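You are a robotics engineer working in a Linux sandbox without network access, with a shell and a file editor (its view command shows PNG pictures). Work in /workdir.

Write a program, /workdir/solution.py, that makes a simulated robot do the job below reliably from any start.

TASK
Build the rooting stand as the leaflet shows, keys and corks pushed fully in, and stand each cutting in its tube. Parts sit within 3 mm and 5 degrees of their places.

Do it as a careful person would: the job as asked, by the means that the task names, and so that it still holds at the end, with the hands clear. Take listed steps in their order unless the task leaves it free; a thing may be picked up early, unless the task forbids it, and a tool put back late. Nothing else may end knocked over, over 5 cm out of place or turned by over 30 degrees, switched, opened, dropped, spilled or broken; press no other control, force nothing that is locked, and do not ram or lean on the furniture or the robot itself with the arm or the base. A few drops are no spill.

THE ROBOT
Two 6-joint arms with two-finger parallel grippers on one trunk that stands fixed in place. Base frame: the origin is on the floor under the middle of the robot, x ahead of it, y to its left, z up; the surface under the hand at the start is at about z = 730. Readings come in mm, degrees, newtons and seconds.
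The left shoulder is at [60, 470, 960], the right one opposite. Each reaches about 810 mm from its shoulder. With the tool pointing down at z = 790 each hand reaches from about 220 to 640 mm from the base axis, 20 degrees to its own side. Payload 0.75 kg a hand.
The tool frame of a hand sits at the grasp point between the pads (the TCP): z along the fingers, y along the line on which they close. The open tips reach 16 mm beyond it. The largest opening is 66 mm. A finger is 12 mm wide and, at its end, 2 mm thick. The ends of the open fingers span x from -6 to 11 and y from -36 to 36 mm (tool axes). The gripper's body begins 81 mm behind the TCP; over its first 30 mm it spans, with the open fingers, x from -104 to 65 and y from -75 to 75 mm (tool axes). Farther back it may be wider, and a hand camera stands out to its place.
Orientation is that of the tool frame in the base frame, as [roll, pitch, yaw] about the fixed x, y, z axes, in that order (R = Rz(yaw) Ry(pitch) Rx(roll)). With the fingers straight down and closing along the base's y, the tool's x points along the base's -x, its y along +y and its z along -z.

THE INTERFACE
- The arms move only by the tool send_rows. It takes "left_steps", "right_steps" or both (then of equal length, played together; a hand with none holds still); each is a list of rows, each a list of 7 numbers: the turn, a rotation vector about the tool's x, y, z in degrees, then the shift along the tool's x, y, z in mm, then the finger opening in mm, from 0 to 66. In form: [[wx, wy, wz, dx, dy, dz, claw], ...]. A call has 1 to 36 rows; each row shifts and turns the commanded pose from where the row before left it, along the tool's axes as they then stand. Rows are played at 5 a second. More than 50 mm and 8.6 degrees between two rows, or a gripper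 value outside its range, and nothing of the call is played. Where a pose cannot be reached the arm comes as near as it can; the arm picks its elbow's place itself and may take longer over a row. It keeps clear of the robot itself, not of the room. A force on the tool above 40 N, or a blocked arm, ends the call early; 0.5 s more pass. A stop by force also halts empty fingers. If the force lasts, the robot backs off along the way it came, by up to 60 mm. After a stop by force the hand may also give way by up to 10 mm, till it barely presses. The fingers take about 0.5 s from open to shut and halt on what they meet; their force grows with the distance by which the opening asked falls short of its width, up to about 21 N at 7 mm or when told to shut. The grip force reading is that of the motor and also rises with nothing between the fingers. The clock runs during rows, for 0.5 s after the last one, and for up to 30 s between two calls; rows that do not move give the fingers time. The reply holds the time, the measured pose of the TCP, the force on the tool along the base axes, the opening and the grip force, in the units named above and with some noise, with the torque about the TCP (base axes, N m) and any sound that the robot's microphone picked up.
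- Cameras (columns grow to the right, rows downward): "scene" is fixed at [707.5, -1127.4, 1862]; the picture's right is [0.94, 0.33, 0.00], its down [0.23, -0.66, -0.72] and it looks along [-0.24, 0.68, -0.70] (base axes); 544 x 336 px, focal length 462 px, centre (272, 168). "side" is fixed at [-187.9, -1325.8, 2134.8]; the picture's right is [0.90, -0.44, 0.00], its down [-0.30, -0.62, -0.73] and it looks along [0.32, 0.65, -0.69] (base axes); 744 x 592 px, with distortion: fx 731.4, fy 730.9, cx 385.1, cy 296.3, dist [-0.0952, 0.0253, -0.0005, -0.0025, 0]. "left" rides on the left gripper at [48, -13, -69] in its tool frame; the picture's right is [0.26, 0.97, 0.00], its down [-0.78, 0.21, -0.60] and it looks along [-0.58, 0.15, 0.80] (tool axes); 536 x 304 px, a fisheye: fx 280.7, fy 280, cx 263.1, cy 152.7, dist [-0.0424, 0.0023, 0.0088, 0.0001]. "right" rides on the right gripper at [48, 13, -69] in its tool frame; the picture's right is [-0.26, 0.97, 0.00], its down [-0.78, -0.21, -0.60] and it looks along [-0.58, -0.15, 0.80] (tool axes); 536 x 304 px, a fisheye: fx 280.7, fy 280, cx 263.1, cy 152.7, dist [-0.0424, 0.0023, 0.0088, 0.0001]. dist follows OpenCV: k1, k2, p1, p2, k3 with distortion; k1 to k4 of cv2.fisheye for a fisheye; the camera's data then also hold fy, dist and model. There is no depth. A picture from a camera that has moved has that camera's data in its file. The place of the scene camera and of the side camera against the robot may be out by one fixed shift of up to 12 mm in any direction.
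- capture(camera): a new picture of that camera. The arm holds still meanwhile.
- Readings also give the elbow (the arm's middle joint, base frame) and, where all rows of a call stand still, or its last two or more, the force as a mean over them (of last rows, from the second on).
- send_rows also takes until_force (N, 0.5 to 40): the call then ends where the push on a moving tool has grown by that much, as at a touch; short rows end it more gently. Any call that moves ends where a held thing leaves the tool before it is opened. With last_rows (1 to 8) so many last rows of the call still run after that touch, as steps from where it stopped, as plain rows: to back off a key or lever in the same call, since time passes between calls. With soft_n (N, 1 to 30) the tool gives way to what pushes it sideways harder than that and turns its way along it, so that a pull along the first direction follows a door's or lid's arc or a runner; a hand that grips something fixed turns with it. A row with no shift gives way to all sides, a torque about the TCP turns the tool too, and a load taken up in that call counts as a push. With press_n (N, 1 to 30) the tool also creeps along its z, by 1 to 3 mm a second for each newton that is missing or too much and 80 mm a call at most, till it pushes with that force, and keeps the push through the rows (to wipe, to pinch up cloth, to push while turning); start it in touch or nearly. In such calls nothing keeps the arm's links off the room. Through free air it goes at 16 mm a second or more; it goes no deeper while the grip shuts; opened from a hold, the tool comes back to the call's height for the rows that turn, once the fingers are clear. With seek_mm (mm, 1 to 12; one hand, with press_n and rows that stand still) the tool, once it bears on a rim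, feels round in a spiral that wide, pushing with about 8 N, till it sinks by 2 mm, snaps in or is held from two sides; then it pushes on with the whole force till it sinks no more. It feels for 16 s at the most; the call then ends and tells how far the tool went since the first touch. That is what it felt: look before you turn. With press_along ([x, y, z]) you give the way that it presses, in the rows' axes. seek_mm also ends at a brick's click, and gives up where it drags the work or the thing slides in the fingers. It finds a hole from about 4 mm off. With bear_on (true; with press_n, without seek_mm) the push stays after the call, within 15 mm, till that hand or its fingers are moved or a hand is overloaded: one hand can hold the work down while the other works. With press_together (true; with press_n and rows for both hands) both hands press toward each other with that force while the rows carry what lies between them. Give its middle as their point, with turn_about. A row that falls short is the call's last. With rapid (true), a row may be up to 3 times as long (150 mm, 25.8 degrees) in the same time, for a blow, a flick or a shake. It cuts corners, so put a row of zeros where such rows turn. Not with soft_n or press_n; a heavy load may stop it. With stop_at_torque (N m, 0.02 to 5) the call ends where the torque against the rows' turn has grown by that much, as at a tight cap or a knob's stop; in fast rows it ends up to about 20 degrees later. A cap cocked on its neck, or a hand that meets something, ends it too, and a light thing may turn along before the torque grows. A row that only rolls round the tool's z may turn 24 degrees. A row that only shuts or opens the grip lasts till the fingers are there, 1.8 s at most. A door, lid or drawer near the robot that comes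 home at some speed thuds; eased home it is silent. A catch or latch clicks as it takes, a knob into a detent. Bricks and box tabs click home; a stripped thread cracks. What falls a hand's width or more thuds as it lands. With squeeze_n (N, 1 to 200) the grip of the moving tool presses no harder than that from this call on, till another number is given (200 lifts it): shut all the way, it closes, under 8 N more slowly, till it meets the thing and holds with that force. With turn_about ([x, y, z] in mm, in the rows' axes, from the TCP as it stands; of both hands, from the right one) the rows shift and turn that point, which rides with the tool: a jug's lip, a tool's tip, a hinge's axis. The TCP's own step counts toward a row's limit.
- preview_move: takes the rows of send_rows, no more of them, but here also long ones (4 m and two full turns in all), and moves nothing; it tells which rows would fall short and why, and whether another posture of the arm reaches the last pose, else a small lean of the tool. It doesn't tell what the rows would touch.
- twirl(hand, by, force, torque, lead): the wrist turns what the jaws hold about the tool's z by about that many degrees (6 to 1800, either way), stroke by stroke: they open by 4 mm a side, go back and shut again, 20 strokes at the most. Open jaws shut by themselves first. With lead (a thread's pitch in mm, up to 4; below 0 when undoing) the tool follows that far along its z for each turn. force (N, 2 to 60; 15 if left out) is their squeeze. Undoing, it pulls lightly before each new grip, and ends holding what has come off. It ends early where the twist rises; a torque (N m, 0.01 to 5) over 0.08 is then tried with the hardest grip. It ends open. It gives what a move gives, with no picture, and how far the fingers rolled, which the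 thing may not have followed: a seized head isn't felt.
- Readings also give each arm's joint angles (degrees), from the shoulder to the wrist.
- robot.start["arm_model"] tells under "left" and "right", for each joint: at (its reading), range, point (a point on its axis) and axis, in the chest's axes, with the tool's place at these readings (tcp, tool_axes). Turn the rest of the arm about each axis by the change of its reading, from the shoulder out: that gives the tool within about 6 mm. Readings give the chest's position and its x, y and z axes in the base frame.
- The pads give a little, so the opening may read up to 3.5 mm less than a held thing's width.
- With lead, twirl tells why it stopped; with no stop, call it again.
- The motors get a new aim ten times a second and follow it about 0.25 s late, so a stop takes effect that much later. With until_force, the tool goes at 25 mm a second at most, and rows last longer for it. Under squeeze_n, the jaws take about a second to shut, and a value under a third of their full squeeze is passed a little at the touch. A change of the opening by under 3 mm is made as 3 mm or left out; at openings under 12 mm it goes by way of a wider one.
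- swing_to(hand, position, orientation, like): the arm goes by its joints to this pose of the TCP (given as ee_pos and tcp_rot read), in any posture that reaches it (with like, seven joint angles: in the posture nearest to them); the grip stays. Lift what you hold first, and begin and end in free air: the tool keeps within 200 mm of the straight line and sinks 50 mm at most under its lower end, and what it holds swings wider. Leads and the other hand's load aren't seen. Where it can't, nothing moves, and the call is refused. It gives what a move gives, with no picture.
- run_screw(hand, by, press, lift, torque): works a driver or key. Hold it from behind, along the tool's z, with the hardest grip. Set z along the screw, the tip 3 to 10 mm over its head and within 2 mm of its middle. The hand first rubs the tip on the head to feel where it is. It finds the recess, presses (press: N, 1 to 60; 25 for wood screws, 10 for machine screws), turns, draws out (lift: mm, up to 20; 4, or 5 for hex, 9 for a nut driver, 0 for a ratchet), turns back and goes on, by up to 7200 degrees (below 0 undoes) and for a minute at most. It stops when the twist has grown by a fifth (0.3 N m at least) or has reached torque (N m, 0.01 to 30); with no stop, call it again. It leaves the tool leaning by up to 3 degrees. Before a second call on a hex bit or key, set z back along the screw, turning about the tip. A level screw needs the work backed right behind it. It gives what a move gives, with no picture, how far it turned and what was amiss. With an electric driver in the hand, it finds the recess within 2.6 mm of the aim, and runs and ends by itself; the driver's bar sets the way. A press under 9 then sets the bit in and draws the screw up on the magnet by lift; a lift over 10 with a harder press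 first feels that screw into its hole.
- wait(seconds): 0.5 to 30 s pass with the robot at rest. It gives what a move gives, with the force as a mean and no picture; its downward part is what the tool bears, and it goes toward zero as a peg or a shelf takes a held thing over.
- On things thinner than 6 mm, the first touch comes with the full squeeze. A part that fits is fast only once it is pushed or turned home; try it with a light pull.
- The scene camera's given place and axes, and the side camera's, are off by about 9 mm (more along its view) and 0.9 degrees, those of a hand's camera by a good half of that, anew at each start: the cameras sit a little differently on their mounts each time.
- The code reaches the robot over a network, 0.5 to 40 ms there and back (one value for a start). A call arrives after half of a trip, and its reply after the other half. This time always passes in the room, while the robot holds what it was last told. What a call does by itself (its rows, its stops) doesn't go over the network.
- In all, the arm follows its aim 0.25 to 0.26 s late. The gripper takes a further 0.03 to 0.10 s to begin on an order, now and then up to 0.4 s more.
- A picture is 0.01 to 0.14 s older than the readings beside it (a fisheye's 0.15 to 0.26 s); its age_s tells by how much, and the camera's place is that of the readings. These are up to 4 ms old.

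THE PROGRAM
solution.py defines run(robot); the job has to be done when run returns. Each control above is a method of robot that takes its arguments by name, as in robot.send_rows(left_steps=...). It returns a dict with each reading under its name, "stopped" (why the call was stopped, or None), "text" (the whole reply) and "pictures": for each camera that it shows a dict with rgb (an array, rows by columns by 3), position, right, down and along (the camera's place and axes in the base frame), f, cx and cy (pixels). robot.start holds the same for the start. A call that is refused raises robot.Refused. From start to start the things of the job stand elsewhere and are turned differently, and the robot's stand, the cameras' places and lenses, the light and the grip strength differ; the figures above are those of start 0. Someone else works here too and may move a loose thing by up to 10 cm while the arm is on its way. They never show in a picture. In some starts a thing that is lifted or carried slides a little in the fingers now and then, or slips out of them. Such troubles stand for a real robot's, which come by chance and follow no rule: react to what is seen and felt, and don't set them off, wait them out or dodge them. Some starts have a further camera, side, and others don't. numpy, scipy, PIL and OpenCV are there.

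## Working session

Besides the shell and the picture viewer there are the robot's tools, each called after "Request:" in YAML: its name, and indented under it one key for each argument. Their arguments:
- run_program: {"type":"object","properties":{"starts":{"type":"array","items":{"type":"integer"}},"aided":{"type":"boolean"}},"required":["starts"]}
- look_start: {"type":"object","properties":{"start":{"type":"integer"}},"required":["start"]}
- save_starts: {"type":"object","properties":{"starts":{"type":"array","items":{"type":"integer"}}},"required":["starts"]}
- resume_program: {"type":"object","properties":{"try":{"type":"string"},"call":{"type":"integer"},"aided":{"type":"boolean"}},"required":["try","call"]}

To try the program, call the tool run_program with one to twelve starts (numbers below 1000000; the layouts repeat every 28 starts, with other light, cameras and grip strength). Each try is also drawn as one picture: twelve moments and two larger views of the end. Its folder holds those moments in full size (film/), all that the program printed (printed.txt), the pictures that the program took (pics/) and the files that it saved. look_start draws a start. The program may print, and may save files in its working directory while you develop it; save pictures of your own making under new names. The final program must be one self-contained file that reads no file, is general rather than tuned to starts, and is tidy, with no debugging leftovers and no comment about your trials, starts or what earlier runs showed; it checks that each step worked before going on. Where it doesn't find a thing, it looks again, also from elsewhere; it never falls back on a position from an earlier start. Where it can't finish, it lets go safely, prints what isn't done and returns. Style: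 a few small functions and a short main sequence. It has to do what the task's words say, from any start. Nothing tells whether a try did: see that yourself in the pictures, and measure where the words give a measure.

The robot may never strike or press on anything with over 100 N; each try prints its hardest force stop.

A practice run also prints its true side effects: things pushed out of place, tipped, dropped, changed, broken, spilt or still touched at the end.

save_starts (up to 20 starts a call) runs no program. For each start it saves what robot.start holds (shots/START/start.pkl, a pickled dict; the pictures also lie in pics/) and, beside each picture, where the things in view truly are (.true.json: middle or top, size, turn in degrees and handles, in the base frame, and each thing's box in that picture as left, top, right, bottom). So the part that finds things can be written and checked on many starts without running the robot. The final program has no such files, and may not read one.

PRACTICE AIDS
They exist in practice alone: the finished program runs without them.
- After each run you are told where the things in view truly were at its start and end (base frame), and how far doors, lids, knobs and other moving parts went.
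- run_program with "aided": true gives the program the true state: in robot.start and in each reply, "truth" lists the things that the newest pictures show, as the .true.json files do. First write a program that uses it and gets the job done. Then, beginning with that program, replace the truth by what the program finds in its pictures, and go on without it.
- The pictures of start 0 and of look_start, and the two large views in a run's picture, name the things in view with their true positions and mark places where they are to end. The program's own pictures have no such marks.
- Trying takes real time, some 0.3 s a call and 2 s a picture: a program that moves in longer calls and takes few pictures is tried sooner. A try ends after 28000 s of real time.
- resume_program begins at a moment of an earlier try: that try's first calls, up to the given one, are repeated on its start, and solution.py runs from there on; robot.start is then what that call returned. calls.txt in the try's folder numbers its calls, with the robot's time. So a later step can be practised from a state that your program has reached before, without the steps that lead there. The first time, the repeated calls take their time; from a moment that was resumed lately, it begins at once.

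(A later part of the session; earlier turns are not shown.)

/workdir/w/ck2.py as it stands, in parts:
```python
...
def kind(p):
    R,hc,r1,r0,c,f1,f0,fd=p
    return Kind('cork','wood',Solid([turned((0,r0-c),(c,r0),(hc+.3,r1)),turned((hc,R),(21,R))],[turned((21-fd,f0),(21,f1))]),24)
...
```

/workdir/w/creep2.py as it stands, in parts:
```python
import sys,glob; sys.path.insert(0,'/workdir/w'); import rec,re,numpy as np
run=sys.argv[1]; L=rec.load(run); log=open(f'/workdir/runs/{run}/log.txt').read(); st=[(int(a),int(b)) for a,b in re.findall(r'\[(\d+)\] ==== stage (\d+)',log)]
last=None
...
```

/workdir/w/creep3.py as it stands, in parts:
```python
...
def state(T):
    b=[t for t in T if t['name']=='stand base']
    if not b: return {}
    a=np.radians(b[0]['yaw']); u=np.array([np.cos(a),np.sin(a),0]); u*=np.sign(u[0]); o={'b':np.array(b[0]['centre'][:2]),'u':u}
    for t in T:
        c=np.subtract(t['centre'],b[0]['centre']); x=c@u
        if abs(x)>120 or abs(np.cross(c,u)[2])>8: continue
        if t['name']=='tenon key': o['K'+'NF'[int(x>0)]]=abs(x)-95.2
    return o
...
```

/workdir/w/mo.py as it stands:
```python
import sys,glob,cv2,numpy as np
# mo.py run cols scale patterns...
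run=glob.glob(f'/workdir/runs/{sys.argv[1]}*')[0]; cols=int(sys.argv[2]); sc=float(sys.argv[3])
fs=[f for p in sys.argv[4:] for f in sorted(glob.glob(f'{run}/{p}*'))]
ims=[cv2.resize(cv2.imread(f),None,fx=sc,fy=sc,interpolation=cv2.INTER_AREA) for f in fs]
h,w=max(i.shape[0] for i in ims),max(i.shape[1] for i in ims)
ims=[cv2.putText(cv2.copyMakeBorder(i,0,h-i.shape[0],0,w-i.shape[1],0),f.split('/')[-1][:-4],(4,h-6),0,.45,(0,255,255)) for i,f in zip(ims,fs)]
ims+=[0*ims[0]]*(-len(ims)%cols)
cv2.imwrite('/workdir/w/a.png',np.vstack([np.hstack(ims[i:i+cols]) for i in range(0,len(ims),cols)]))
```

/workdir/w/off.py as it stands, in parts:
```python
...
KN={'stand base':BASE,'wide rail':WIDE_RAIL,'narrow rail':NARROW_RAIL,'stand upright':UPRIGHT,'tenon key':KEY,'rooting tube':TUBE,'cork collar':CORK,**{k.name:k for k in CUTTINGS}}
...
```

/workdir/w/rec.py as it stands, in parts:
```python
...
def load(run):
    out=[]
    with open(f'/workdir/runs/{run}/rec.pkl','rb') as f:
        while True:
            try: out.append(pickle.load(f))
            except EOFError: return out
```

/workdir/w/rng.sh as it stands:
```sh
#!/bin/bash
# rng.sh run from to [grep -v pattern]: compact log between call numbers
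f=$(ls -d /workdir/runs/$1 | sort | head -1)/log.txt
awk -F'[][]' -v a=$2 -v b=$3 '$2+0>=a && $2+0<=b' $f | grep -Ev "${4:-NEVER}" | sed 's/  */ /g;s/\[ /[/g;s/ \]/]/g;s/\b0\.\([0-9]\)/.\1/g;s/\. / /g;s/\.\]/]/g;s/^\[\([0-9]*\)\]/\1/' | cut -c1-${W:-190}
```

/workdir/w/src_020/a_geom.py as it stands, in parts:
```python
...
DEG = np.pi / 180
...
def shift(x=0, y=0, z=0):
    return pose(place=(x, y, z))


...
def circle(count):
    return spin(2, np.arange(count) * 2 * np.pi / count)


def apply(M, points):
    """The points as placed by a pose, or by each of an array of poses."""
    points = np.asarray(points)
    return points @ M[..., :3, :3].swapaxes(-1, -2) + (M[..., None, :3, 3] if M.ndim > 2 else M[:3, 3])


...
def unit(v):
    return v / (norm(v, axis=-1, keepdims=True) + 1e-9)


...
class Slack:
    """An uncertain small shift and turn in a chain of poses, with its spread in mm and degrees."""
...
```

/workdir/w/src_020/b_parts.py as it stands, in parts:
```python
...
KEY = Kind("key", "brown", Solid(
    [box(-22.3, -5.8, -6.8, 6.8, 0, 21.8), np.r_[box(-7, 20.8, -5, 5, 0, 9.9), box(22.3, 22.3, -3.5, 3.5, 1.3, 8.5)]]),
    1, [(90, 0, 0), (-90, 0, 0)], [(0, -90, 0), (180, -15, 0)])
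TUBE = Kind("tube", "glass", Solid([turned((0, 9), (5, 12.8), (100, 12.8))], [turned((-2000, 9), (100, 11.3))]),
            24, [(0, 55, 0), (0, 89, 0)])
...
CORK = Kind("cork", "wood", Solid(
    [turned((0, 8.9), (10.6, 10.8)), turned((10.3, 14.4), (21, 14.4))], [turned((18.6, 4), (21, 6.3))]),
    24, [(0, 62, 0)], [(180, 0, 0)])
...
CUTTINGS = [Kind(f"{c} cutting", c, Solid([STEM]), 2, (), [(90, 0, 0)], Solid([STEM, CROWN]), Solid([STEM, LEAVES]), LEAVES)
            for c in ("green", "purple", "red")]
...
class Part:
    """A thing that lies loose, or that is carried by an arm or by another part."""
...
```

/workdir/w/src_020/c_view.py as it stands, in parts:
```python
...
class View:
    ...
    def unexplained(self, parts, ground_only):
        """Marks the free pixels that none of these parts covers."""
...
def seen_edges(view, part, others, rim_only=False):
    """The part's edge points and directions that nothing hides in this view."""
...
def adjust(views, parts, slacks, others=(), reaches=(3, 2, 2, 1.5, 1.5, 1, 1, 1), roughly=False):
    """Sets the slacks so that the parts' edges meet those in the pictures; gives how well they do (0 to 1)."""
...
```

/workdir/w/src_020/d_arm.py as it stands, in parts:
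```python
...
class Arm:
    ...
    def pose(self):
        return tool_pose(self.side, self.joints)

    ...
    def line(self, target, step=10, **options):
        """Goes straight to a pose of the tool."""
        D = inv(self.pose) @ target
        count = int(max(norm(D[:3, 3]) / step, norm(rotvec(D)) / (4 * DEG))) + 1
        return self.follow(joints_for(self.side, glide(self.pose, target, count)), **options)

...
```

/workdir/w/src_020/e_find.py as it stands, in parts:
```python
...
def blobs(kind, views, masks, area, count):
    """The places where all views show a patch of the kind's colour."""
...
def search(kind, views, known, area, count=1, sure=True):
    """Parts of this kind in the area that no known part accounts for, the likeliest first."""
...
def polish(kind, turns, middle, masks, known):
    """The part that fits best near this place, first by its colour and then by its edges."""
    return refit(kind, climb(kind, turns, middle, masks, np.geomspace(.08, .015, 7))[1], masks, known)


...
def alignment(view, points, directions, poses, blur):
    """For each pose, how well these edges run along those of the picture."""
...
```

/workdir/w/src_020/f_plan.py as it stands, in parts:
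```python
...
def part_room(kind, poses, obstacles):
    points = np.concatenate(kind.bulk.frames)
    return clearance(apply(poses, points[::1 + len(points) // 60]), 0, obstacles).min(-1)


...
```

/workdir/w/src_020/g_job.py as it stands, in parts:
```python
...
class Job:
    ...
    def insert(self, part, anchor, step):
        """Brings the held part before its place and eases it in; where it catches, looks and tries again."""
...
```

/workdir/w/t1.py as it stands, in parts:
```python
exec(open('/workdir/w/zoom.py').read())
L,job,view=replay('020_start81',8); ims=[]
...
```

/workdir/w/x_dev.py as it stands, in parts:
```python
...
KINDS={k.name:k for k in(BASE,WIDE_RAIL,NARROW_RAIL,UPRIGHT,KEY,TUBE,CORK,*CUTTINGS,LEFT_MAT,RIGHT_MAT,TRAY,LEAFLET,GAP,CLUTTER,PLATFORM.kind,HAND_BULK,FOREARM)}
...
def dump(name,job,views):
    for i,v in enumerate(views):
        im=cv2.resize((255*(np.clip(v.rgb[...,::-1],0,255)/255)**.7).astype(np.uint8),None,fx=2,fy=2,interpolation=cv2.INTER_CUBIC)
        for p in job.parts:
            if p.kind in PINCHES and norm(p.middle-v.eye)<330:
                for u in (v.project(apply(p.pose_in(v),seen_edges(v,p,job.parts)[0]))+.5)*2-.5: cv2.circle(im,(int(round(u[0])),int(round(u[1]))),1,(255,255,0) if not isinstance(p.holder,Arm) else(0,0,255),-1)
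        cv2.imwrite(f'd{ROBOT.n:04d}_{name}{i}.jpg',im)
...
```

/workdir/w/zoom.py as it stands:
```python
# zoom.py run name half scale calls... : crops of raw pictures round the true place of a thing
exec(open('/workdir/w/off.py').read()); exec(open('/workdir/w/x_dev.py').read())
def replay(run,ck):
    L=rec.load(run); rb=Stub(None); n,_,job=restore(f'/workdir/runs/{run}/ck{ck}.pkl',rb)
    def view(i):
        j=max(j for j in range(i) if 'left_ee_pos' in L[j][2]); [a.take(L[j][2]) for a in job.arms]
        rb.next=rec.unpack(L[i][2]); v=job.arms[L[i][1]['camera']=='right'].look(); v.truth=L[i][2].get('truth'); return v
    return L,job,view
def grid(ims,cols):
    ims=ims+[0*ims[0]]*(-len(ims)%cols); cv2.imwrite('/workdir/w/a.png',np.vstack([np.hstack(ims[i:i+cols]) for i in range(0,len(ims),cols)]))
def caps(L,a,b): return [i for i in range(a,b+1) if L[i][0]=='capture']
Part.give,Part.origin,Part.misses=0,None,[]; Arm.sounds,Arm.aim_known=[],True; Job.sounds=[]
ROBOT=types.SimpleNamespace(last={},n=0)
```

View /workdir/w/a.png

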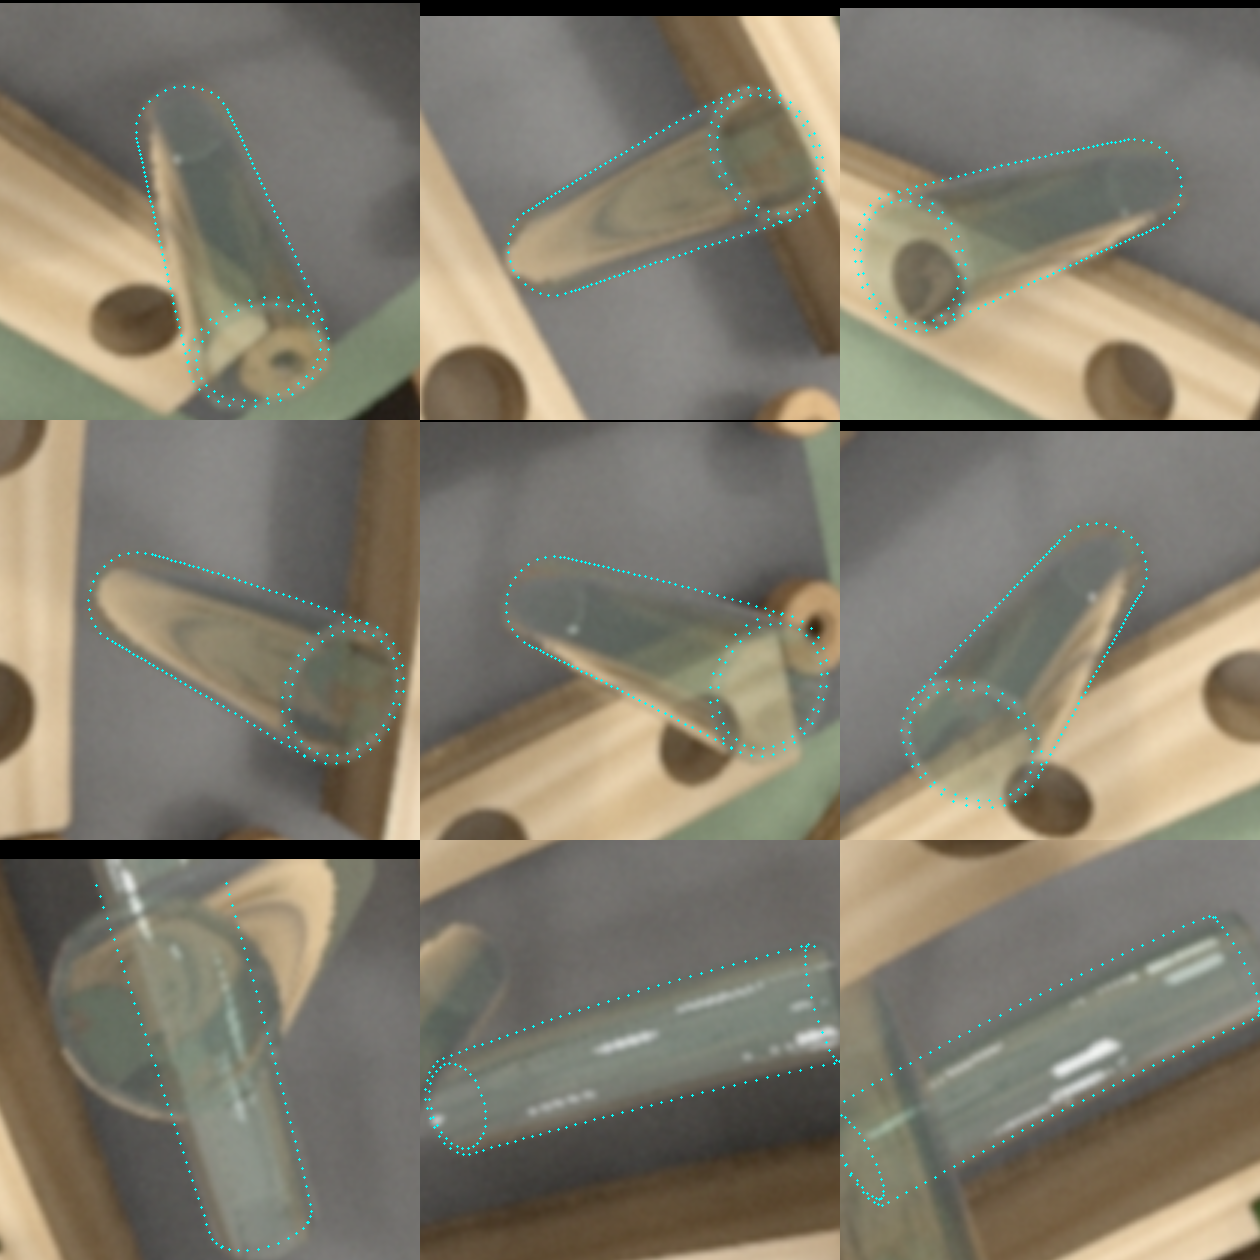

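```bash
cd /workdir; cat > w/t2.py <<'E'
exec(open('/workdir/w/zoom.py').read())
import re
# candidates with features for every look of locate; args: runs
NAMES={k.name:n for n,k in KN.items()}
def features(p,views,others):
    al=[];ms=[];ns=[];bg=[]
    for v in views:
        P,D=seen_edges(v,p,[p,*others]); ns.append(len(P))
        al.append(alignment(v,P,D,p.pose[None],1.5)[0]*1.3 if len(P)>5 else np.nan); ms.append(adjust([v],[p],[Slack()],others,(1,)) if len(P)>5 else np.nan)
    for d in np.r_[np.eye(3),-np.eye(3)]*3: bg.append(adjust(views,[Part(p.kind,shift(*d)@p.pose)],[Slack()],others,(1,)))
    return dict(m=p.match,l=p.likeness,al=al,ms=ms,ns=ns,bg=np.mean(bg),room=part_room(p.kind,p.pose[None],others)[0],seen=p.seen)
for run in sys.argv[1:]:
    log=open(f'runs/{run}/log.txt').read(); st=[(int(a),int(b)) for a,b in re.findall(r'\[(\d+)\] ==== stage (\d+)',log)]; out=[]; cur=None
    for m in re.finditer(r'\[(\d+)\] search (tube|cork|key|\w+ cutting|upright) ',log):
        n=int(m[1]); kind=KINDS[m[2]]; s=[s for i,s in st if i<n][-1]
        if s==0 or n>1150 or re.search(rf'\[{n}\] allover',log): continue
        if s!=cur: L,job,view=replay(run,s); cur=s
        cs=caps(L,n-7,n)[-3:]; views=[view(i) for i in cs]
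        if len(views)<2: continue
        A=[np.eye(3)-np.outer(d,d) for d in (v.pose[:3,:3]@unit(np.array([0,-.3,1])) for v in views)]; place=np.linalg.solve(sum(A),sum(a@v.eye for a,v in zip(A,views)))
        far=np.mean([norm(v.eye-place) for v in views])>320; reach=140 if far else 35
        T={(t['name'],tuple(t['centre'])):t for v in views for t in v.truth or []}.values()
        b=[t for t in T if t['name']=='stand base']; off=(job.base.middle-b[0]['centre'])*[1,1,0] if b and s>1 else np.zeros(3); off=off if norm(off)<20 else 0*off
        T=[t for t in T if t['name']==NAMES[kind.name]]
        def centre(p): return p.middle if kind not in CUTTINGS else apply(p.pose,(kind.bulk.low+kind.bulk.high)/2)
        same=[p for p in job.parts if p.kind is kind and not p.holder]
        drop=[p for p in same if norm(p.middle-place)<25 or not any(norm(centre(p)-t['centre']-off)<22 for t in T)]
        others=[p for p in job.parts if p not in drop]
        for which,k in (('own',kind),*([('tube',TUBE)] if kind in(CORK,KEY) else [])):
            if which=='tube': others=job.parts; T={tuple(t['centre']):t for v in views for t in v.truth or [] if 'tube' in t['name']}.values(); kind=k
            masks={v:v.unexplained([] if k in CUTTINGS else others,k.glass) for v in views}; x,y,_=place
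            C=[]
            for q in blobs(k,views,masks,(x-reach,x+reach,y-reach,y+reach),2):
                for rest in k.rests:
                    C.append(max((polish(k,h@rest,q,masks,others) for h in np.array_split(k.headings,2)),key=lambda p:p.match+p.likeness))
            for p in C:
                tilt=np.arccos(np.clip(p.pose[2,2],-1,1))/DEG
                t=min(T,key=lambda t:norm(centre(p)-t['centre']-off),default=None)
                out.append(dict(features(p,views,others),run=run,n=n,kind=k.name,which=which,far=far,pose=p.pose,d=norm(centre(p)-t['centre']-off) if t else 999,dt=abs(tilt-t['tilt']) if t else 99,tilt=tilt,arm=views[0].arm.side))
    pickle.dump(out,open(f'w/cand_{run}.pkl','wb')); print(run,len(out),flush=True)
E
cat w/par.sh; (time w/par.sh w/t2.py $(ls runs | grep -E "^(017|020)")) 2>&1 | tail -30
```

```text
#!/bin/bash
# par.sh script starts...
export OMP_NUM_THREADS=1 OPENBLAS_NUM_THREADS=1
f=$1; shift; a=("$@"); n=$(( (${#a[@]}+1)/2 ))
python3 $f ${a[@]:0:$n} > /workdir/w/o1.txt 2>&1 &
python3 $f ${a[@]:$n} > /workdir/w/o2.txt 2>&1; wait
cat /workdir/w/o1.txt /workdir/w/o2.txt | sed 's/np.float64//g;s/array//g;s/  */ /g;s/\b0\.\([0-9]\)/.\1/g'
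Still running in the background as job /tmp/bash_jobs.1000/90c3e74a90d4 (pid 10192).
```

```bash
cd /workdir; cat w/o1.txt w/o2.txt; sh w/rng.sh 020_start71 790 960 "line|grip|go " | cut -c1-170; sh w/rng.sh 020_start80 640 680 | cut -c1-170
```

```text
017_start30 200
017_start32 263
017_start34 93
017_start36 139
017_start38 3
017_start40 122
017_start41 275
017_start46 117
017_start50 240
020_start59 99
020_start63 109
020_start65 119
020_start70 124
020_start71 109
020_start72 128
020_start73 85
020_start75 128
020_start80 128
020_start81 128
020_start83 100
791 checked -.0 [95.1 -.4 86.5] z[.3 -.6] h179.8 m0.72 base .73 TRUE key[-95 -1 97]t0 
791 ck 16
791 ==== stage 16 cpu 188
798 search green cutting []
804 search green cutting ['(441,-269,7)t2h143 .70+.23']
810 search green cutting []
810 FAIL the green cutting isn't to be seen
861 search green cutting ['(440,-270,9)t2h-24 .69+.28']
861 allover green cutting ['(440,-270,9)t2h-24']
867 search green cutting []
873 search green cutting ['(440,-270,6)t1h145 .75+.18']
879 search green cutting []
879 FAIL the green cutting isn't to be seen
929 search green cutting ['(440,-272,6)t2h154 .72+.18']
929 allover green cutting ['(440,-272,6)t2h154']
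935 search green cutting []
941 search green cutting ['(440,-270,11)t2h-23 .69+.17']
947 search green cutting ['(439,-272,14)t1h174 .59+.32']
947 located green cutting (441,-270,10)t2h-33 TRUE d[-1 -2 58]t1
954 took green cutting m0.55 comfort .24 w5.6 lean 51 right (440,-270,8)t2h-32
640 line [-3.9 6.7 -27.6 2.5 1.5 -0] F [-1.2 1.6 -4.2] 
641 renew True [4 -5.7 27.6 -2.4 -1.5 .1] 
642 grip 66 66.0 
643 go right [30 48 62 57 92 -25] err [-3.4 -.5 -2.5] 
645 checked .2 [-.6 .2 96.2] z[-0 -.6] h0.2 m0.71 base .72 TRUE llar[0 0 107]t0 
645 ck 13
645 ==== stage 13 cpu 146
646 go left [20 -15 100 -0 85 -0] err [-2 .6 -1.2] 
646 grip 66 66.0 
647 go right [45 55 53 -31 74 -20] err [-.3 -.1 1.7] 
649 go right [46 56 52 -31 75 70] err [2.3 .1 -.7] 
651 go right [45 57 50 -31 76 159] err [.1 -.5 2.9] 
652 search cork ['(558,-162,8)t0h-161 .62+.73']
652 located cork (558,-162,8)t0h-161 TRUE d[1 -3 1]t0
653 grip 38.6 38.9 
655 go right [39 51 64 -21 59 -105] err [-2.5 -2.9 -3.9] 
656 grip 38.6 38.9 
657 line [-.1 -1.5 -1.6 -.2 .2 -.2] F [9.6 7.8 -5.1] 
657 FAIL the cork has been moved, or something is in the fingers' way
658 grip 66 66.0 
659 go right [50 46 81 -57 53 -41] err [-.8 .1 -1.9] 
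661 go right [45 57 49 -31 76 -141] err [.6 .1 2.6] 
663 go right [45 56 51 -31 75 -81] err [-.2 .4 -1.7] 
664 search cork ['(557,-163,9)t0h170 .68+.78']
664 located cork (557,-163,9)t0h170 TRUE d[0 -4 1]t0
665 grip 38.6 38.9 
666 go right [36 60 42 -10 78 -87] err [2.8 -2.2 1.4] 
668 line [-2.8 -.6 -2.9 -.3 .5 0] F [-13.6 -9.5 2] 
669 line [4.1 3.4 8.6 .6 -.8 .1] F [-12.6 -9.3 1.6] 
669 grip 38.6 38.9 
670 line [-1 -.5 -1.7 -.2 .3 -0] F [2.6 2.6 -6.3] 
670 FAIL the cork has been moved, or something is in the fingers' way
671 grip 66 66.0 
672 go right [51 61 50 -46 79 -71] err [-1.3 1.2 -2.6] 
674 go right [50 46 82 -57 53 -11] err [-.7 -1.6 -.7] 
676 go right [44 45 74 -35 54 86] err [-.4 -2.5 3] 
677 search cork ['(558,-163,7)t0h-178 .70+.73']
677 located cork (558,-163,7)t0h-178 TRUE d[1 -4 -0]t0
678 grip 38.6 38.9 
679 go right [42 45 79 -36 44 -101] err [.6 -.1 -1.4] 
```

```bash
cd /workdir; sh w/rng.sh 020_start65 300 470 "go " | cut -c1-170
```

```text
300 grip 39.8 39.8 
301 grip 0 27.8 
302 grip 39.8 39.8 
302 grip 39.8 39.8 
303 line [-1 -.9 2.4 .2 -.2 -0] F [-.2 .6 -6.4] 
304 grip 66 65.8 
307 checked .2 [-95.4 -.6 86.7] z[.3 .6] h1.6 m0.77 base .75 TRUE key[-96 -1 97]t0 
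307 ck 7
307 ==== stage 7 cpu 108
308 grip 66 65.8 
314 search key []
314 grip 66 65.8 
320 search key ['(279,115,2)t17h124 .64+.37']
320 grip 66 65.8 
326 search key ['(276,113,0)t1h119 .65+.50']
326 located key (276,113,0)t1h119 TRUE d[4 -2 0]t0
327 grip 23.6 23.8 
330 line [-1.6 1.6 -4.1 .4 .4 0] F [-2.8 4.6 3.1] 
331 line [1 -2.2 .4 -.2 -.1 .1] F [.1 .1 -6.5] 
333 line [1.7 -1.5 -.8 -.3 -.3 .1] F [-2.7 4 4.2] 
334 line [0 .8 1.6 0 -.1 .1] F [4.9 -7.4 -6] 
335 line [1.2 -1.2 -.4 -.3 -.3 .1] F [-3.2 6 2.9] 
336 line [.1 .6 1.6 .1 -0 .2] F [3.8 -5.4 -6.4] 
337 grip 0 12.7 
337 took key m0.70 comfort .46 w13.6 lean 9 left (277,115,1)t1h120
338 line [.8 -1.5 3.3 0 -0 -.4] F [.5 .2 -6.6] 
340 grip 66 65.8 
346 sight [137.2 3.1 85.6] z[-1.3 -1.5] h179.6 m0.66 hand [20.3 .9 23.4] base (344,16,-1)t0h30 .77 TRUE key[136 1 96]t0 
347 line [1.8 3.6 -3.5 .5 .1 -0] F [13.9 -12.3 -3] 
348 line [3.6 4.7 -.4 .4 -0 .3] F [8.9 -7.1 -2.5] 
349 line [3.8 2.9 -.7 -.1 0 .4] F [9.6 -7 -2.2] 
350 line [3.7 2.7 -.5 -0 -.3 .7] F [12 -8.2 -4.4] 
351 line [3.1 2.4 -.2 -.1 -.1 .4] F [10.3 -6.8 -4.6] 
352 line [3.1 2.4 -0 -.1 -.1 .4] F [10.6 -7.3 -4.6] 
354 line [2.2 3.3 1.9 -.1 -.1 .2] F [-7.2 10.4 .1] 
355 grip 66 65.8 
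357 sight [136.9 -2.3 88.1] z[1.1 -.4] h179.4 m0.70 hand [21 1 21.7] base (335,12,-0)t0h31 .68 TRUE key[130 -5 97]t2 
358 line [-1.4 1.6 .9 -.1 .2 -.2] F [12.9 -11.2 -3.3] 
359 line [1 1.5 2.2 -.3 -.1 0] F [-5.2 9.1 1.8] 
360 line [1.3 1.5 1.1 -0 -.2 .2] F [-6 10.5 1.5] 
361 line [.8 1 .5 .1 .1 0] F [-4.6 8.2 .8] 
362 line [.7 .9 .5 .1 .1 0] F [5.1 -1.1 -1.3] 
363 line [.5 -.1 -.6 .1 0 0] F [10.1 -7 -3.4] 
364 line [.3 .5 -.6 .1 0 .1] F [13.7 -10.8 -3.2] 
365 line [-2.3 -2.1 -.2 0 -0 -.1] F [11.8 -10.8 -2.6] 
365 grip 66 65.8 
371 weak anchor .54 (334,11,-0)t0h31
371 grip 66 65.8 
377 weak anchor .64 (315,2,-0)t0h31
377 sight [137 -3.1 86.1] z[-.6 .7] h179.7 m0.67 hand [20.2 1.2 25] base (315,2,-0)t0h31 .64 TRUE key[130 -5 99]t2 
378 line [-2.3 -1.3 -2.6 .1 .4 -.1] F [5.8 -3.2 -5.4] 
379 line [.3 -1.1 .3 -.1 -.1 -.1] F [11.9 -9.9 -2.5] 
380 line [-.7 .1 -1.4 .1 .1 .4] F [7.3 -6.8 -4.2] 
381 line [-.4 -.6 2.2 -.1 -.2 0] F [8.5 -8.4 -3.3] 
382 line [-0 -1.5 2.1 -.4 -.3 -.4] F [1.1 1.5 2.6] 
383 line [1.5 2.9 -.8 .3 .1 .6] F [2.6 2.7 2.5] 
384 line [-0 .3 -.8 .2 -.1 .2] F [5.2 -2.8 -3.7] 
385 line [.5 1.7 -1.4 .3 -.1 .2] F [11.9 -10.8 -3.6] 
386 line [.3 1 -.7 .1 .1 .1] F [2.3 1.2 -5] 
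387 line [1.8 .6 -.2 -0 -.2 .1] F [6.8 -4.5 -3.5] 
387 grip 66 65.8 
389 sight [137.8 -3.7 87] z[-1.3 -0] h179.3 m0.70 hand [19.7 1.2 24.7] base (295,-8,-0)t0h32 .66 TRUE key[130 -6 99]t2 
390 line [1.5 .8 -2.1 .2 -.3 .3] F [12.3 -11.3 -2.7] 
391 line [2.8 2.3 .2 .2 -.1 .4] F [11.1 -8.2 -1.8] 
392 line [2.7 2.3 .2 .2 -.1 .4] F [5.9 -2.3 -1.3] 
393 line [2.7 2.4 .3 .2 -.1 .4] F [8 -6 -1.1] 
394 line [2.7 2.3 .3 .2 -.1 .3] F [5.3 .7 -1.4] 
395 line [3.1 2.4 .3 .1 -.2 .2] F [9.9 -5.2 -.5] 
397 line [3.3 2.4 .1 .1 -0 .6] F [.7 6.7 -1.4] 
398 grip 66 65.8 
403 sight [131.3 -2.4 86] z[1.4 .4] h-179.8 m0.68 hand [19.2 1.2 24.5] base (293,-9,-0)t0h32 .67 TRUE key[131 -3 97]t2 
404 line [2.3 1.3 -2 .1 .1 .3] F [11.1 -6.2 -4.1] 
405 line [4.1 2.1 .7 -.3 -.2 .2] F [13.4 -9.6 -1.7] 
406 line [3.8 2.4 1.1 .2 .1 .8] F [-2.8 11.6 1.5] 
407 line [3.3 2.9 .3 -.1 -.1 .3] F [14.8 -8.8 -3.8] 
408 line [3.5 2.5 -.2 -.2 -.3 .3] F [8.6 -2.4 1.1] 
409 line [2.6 3.2 .8 .1 -.1 .4] F [-1.5 12.6 -.2] 
411 line [3 2.4 1.4 -0 -.2 .5] F [2.8 7.4 1.7] 
412 grip 66 65.8 
414 sight [130.6 -.8 87.4] z[.8 .2] h-179.9 m0.65 hand [18.7 1.2 25] base (293,-9,0)t0h32 .65 TRUE key[131 -4 100]t2 
415 line [.7 1.7 1.3 .1 -.1 .2] F [13.4 -9.9 -4.6] 
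416 line [3.3 1.6 -0 -0 -.2 .1] F [-.2 11.5 1.5] 
417 line [2.2 2.9 -0 .2 -0 .5] F [11.7 -2.7 -4.6] 
418 line [2.6 2.1 .9 .2 -.1 .5] F [1.9 9 -1.8] 
419 line [3 1.5 -.3 -.1 -.3 -.1] F [14.1 -6.2 -.4] 
420 line [3.7 1.3 2.5 -.1 -.1 .2] F [1.6 10 -2.6] 
422 line [3.3 2.3 1.3 -.2 -.1 .7] F [10.1 -.1 2.8] 
423 grip 66 65.8 
428 weak anchor .64 (293,-12,0)t0h33
428 sight [129.6 -1.2 89.9] z[-1.8 .2] h179.2 m0.68 hand [20 1.1 24.9] base (293,-12,0)t0h33 .64 TRUE key[131 -3 101]t2 
429 line [-4.2 -5.6 1.1 -.3 -0 -.7] F [-4.1 14.7 1] 
430 line [-22.1 -19 .1 -.7 .8 -2.4] F [.4 -.6 -5.8] 
432 grip 66 65.8 
437 sight [50.2 117.3 49.2] z[-.6 .9] h86.9 m0.69 hand [20.1 1 22.1] base (443,231,0)t1h0 .74 TRUE 
438 line [-5.2 -1.5 .3 -0 .3 -.5] F [-4.4 6.4 1.1] 
439 line [-2.5 -1.6 .3 -0 .3 -.3] F [-4.4 5.3 2.7] 
440 line [-2 -.6 -0 -0 .3 -.2] F [3 -6.4 -1.9] 
441 line [-1.2 -.6 -.3 -.1 0 .1] F [0 .3 -1] 
442 line [-1.1 -.7 -.2 -.1 0 .1] F [-.5 1.1 -2.4] 
443 line [-.6 -.7 -1.1 0 .1 .1] F [-.7 1.6 3.8] 
444 line [-1.3 1.7 -3.4 .5 .3 0] F [-1.6 .4 2.1] 
445 line [-.7 .7 .1 .2 .1 -.1] F [-3.4 3.8 3.5] 
446 line [.2 -.6 1.4 -.1 -.1 -0] F [-1.3 -.3 3.3] 
447 line [-.1 -.5 -1.2 -.2 .1 -.1] F [-1.9 1.2 3.4] 
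448 line [-.2 .7 .3 .1 .1 0] F [-2 4.3 4] 
449 line [.5 .3 2.7 .1 -0 0] F [-4 7.1 9.3] 
450 line [1.5 -1.6 3.1 -.5 -.4 .1] F [-1.8 2.8 8.1] 
450 grip 66 65.8 
452 sight [56.7 114.5 1.9] z[-1 -1.6] h86.2 m0.69 hand [20.5 1 22.4] base (443,232,1)t0h0 .75 TRUE 
453 grip 24.7 24.7 
454 line [1.1 -0 1.5 -.2 -.1 -0] F [3.7 -6.8 -4.6] 
456 grip 66 66.0 
462 search key ['(278,114,1)t1h119 .65+.44']
462 located key (278,114,1)t1h119 TRUE d[3 -1 0]t0
463 grip 23.6 24.0 
466 line [1.2 -.7 .5 -.1 0 -.1] F [-3.3 5.8 3.1] 
468 line [.7 .5 -.7 .2 0 -.2] F [1.3 -2.3 3.7] 
469 grip 0 12.7 
469 took key m0.71 comfort .50 w13.6 lean 1 left (278,114,-1)t1h119
470 line [.4 -.7 1.8 -.3 -.3 -0] F [-.5 -.6 -5.9] 
```

```bash
cd /workdir; python3 w/mo.py 020_start65 3 0.55 'd0346_sight*' 'd0357_sight*' 'd0389_sight*' 'd0414_sight*'; python3 - <<'E'
import sys; sys.path.insert(0,'/workdir/w'); import rec
L=rec.load('020_start65'); last=None
for i in range(340,430):
    T=[(t['name'][-7:],tuple(t['centre']),t['yaw'],t['tilt']) for t in L[i][2].get('truth') or [] if t['name'].split()[-1] in('base','upright','key','rail') ]
    if T!=last and L[i][0]=='capture': print(i,sorted(T)); last=T
E
```

```text
342 [('de rail', (340.0, 17.0, 777.0), 30.0, 0), ('nd base', (340.0, 18.0, 740.0), 30.0, 0), ('non key', (257.0, -31.0, 827.0), 31.0, 0), ('non key', (457.0, 87.0, 826.0), -150.0, 0), ('ow rail', (340.0, 17.0, 811.0), 30.0, 0), ('upright', (258.0, -30.0, 787.0), -149.0, 0), ('upright', (422.0, 65.0, 787.0), 30.0, 0)]
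345 [('de rail', (340.0, 17.0, 778.0), 30.0, 0), ('nd base', (340.0, 18.0, 740.0), 30.0, 0), ('non key', (256.0, -31.0, 827.0), 31.0, 0), ('non key', (457.0, 87.0, 826.0), -150.0, 0), ('ow rail', (339.0, 17.0, 811.0), 30.0, 0), ('upright', (257.0, -30.0, 787.0), -149.0, 0), ('upright', (422.0, 65.0, 787.0), 30.0, 0)]
356 [('de rail', (333.0, 15.0, 778.0), 31.0, 0), ('nd base', (336.0, 17.0, 740.0), 31.0, 0), ('non key', (246.0, -37.0, 828.0), 31.0, 1), ('non key', (450.0, 80.0, 827.0), -150.0, 2), ('ow rail', (330.0, 13.0, 813.0), 31.0, 1), ('upright', (251.0, -34.0, 787.0), -149.0, 5), ('upright', (414.0, 63.0, 787.0), 31.0, 5)]
368 [('de rail', (313.0, 4.0, 778.0), 31.0, 0), ('nd base', (316.0, 6.0, 740.0), 31.0, 0), ('non key', (226.0, -49.0, 828.0), 31.0, 1), ('non key', (430.0, 70.0, 827.0), -149.0, 2), ('ow rail', (310.0, 2.0, 813.0), 31.0, 1), ('upright', (231.0, -45.0, 787.0), -149.0, 6), ('upright', (394.0, 52.0, 787.0), 31.0, 6)]
373 [('de rail', (313.0, 3.0, 778.0), 31.0, 0), ('nd base', (315.0, 6.0, 740.0), 31.0, 0), ('non key', (226.0, -49.0, 828.0), 31.0, 1), ('non key', (430.0, 69.0, 828.0), -149.0, 2), ('ow rail', (310.0, 2.0, 813.0), 31.0, 1), ('upright', (230.0, -45.0, 787.0), -149.0, 6), ('upright', (394.0, 52.0, 787.0), 31.0, 5)]
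376 [('de rail', (313.0, 3.0, 778.0), 31.0, 0), ('nd base', (315.0, 6.0, 740.0), 31.0, 0), ('non key', (226.0, -49.0, 828.0), 31.0, 1), ('non key', (429.0, 69.0, 829.0), -149.0, 2), ('ow rail', (310.0, 1.0, 813.0), 31.0, 1), ('upright', (230.0, -46.0, 787.0), -149.0, 6), ('upright', (394.0, 52.0, 787.0), 31.0, 5)]
388 [('de rail', (293.0, -6.0, 778.0), 32.0, 0), ('nd base', (296.0, -4.0, 740.0), 32.0, 0), ('non key', (207.0, -59.0, 828.0), 32.0, 1), ('non key', (409.0, 60.0, 829.0), -149.0, 2), ('ow rail', (290.0, -8.0, 813.0), 31.0, 1), ('upright', (211.0, -56.0, 787.0), -148.0, 6), ('upright', (373.0, 43.0, 787.0), 32.0, 6)]
400 [('de rail', (286.0, -11.0, 778.0), 32.0, 0), ('nd base', (288.0, -9.0, 740.0), 32.0, 0), ('non key', (200.0, -64.0, 828.0), 32.0, 1), ('non key', (401.0, 58.0, 827.0), -148.0, 2), ('ow rail', (283.0, -12.0, 813.0), 32.0, 1), ('upright', (204.0, -61.0, 787.0), -148.0, 5), ('upright', (365.0, 39.0, 787.0), 32.0, 5)]
402 [('de rail', (286.0, -11.0, 778.0), 32.0, 0), ('nd base', (288.0, -9.0, 740.0), 32.0, 0), ('non key', (200.0, -65.0, 828.0), 32.0, 1), ('non key', (401.0, 58.0, 827.0), -148.0, 2), ('ow rail', (283.0, -13.0, 813.0), 32.0, 1), ('upright', (204.0, -61.0, 787.0), -148.0, 5), ('upright', (365.0, 39.0, 787.0), 32.0, 5)]
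413 [('de rail', (285.0, -13.0, 778.0), 33.0, 0), ('nd base', (287.0, -10.0, 740.0), 33.0, 0), ('non key', (200.0, -67.0, 828.0), 33.0, 1), ('non key', (399.0, 58.0, 830.0), -148.0, 2), ('ow rail', (282.0, -14.0, 814.0), 33.0, 1), ('upright', (204.0, -64.0, 787.0), -147.0, 5), ('upright', (364.0, 39.0, 787.0), 33.0, 5)]
425 [('de rail', (285.0, -14.0, 778.0), 33.0, 0), ('nd base', (287.0, -11.0, 740.0), 33.0, 0), ('non key', (200.0, -69.0, 828.0), 33.0, 1), ('non key', (398.0, 58.0, 831.0), -148.0, 2), ('ow rail', (282.0, -16.0, 814.0), 33.0, 1), ('upright', (204.0, -66.0, 787.0), -147.0, 6), ('upright', (364.0, 38.0, 787.0), 33.0, 5)]
427 [('de rail', (285.0, -14.0, 778.0), 33.0, 0), ('nd base', (287.0, -12.0, 740.0), 33.0, 0), ('non key', (200.0, -70.0, 828.0), 33.0, 1), ('non key', (398.0, 57.0, 831.0), -148.0, 2), ('ow rail', (282.0, -16.0, 814.0), 33.0, 1), ('upright', (204.0, -66.0, 787.0), -147.0, 6), ('upright', (364.0, 38.0, 787.0), 33.0, 5)]
```

View /workdir/w/a.png

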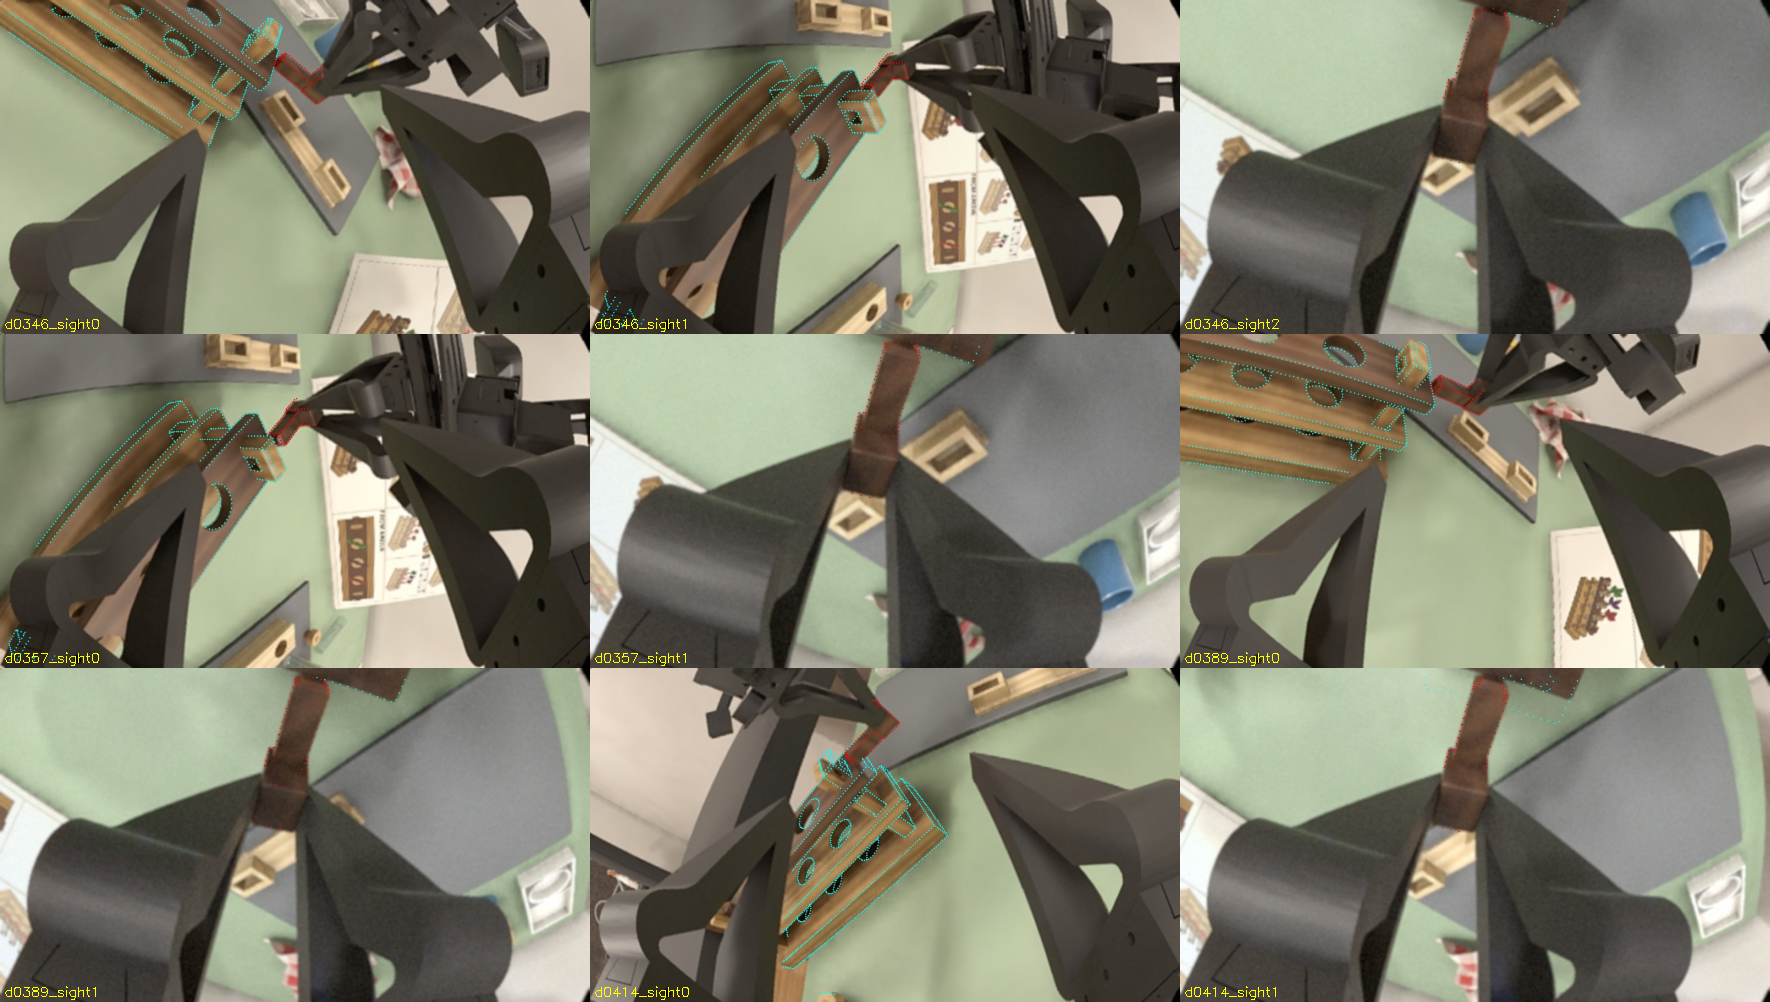

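```bash
cd /workdir; cat > w/t3.py <<'E'
import pickle,glob,numpy as np,cv2
C=[c for f in glob.glob('/workdir/w/cand_*.pkl') for c in pickle.load(open(f,'rb'))]
for c in C:
    c['k']=c['kind'].split()[-1]; c['a']=np.nanmean(c['al']) if not np.isnan(c['al']).all() else 0; c['mn']=np.nanmin(c['ms']) if not np.isnan(c['ms']).all() else 0; c['c']=c['m']-c['bg']
    lim={'tube':(12,8),'cork':(9,20),'key':(9,25),'cutting':(14,10),'upright':(9,9)}[c['k']]
    c['y']=1 if c['d']<lim[0] and (c['dt']<lim[1]) else 0 if c['d']>22 or c['dt']>25 else -1
def plot(k,fx,fy,xr,yr):
    im=np.full((440,440,3),255,np.uint8)
    for c in sorted(C,key=lambda c:c['y']):
        if c['k']==k and not np.isnan(c[fx]+c[fy]):
            u=(int((c[fx]-xr[0])/(xr[1]-xr[0])*440),int(440-(c[fy]-yr[0])/(yr[1]-yr[0])*440)); col={1:(0,150,0),0:(0,0,255),-1:(200,160,0)}[c['y']]
            cv2.drawMarker(im,u,col,cv2.MARKER_TILTED_CROSS,5) if c['room']<-5 else cv2.circle(im,u,3,col,1 if c['far'] else -1)
    for t in np.arange(np.ceil(xr[0]*10)/10,xr[1],.1): X=int((t-xr[0])/(xr[1]-xr[0])*440); cv2.line(im,(X,0),(X,440),(220,220,220)); cv2.putText(im,f'{t:.1f}',(X,435),0,.35,(0,0,0))
    for t in np.arange(np.ceil(yr[0]*10)/10,yr[1],.1): Y=int(440-(t-yr[0])/(yr[1]-yr[0])*440); cv2.line(im,(0,Y),(440,Y),(220,220,220)); cv2.putText(im,f'{t:.1f}',(2,Y),0,.35,(0,0,0))
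    cv2.putText(im,f'{k} x={fx} y={fy}',(100,15),0,.5,(0,0,0)); return im
if __name__=='__main__':
    R={'m':(.2,.9),'l':(-.1,.9),'a':(0,1),'c':(-.1,.5),'mn':(.1,.9)}
    cv2.imwrite('/workdir/w/a.png',np.vstack([np.hstack([plot(k,a,b,R[a],R[b]) for a,b in(('m','l'),('a','l'),('c','l'),('m','a'))]) for k in('tube','cork','key','cutting')]))
E
python3 w/t3.py
```

```text
(no output)
```

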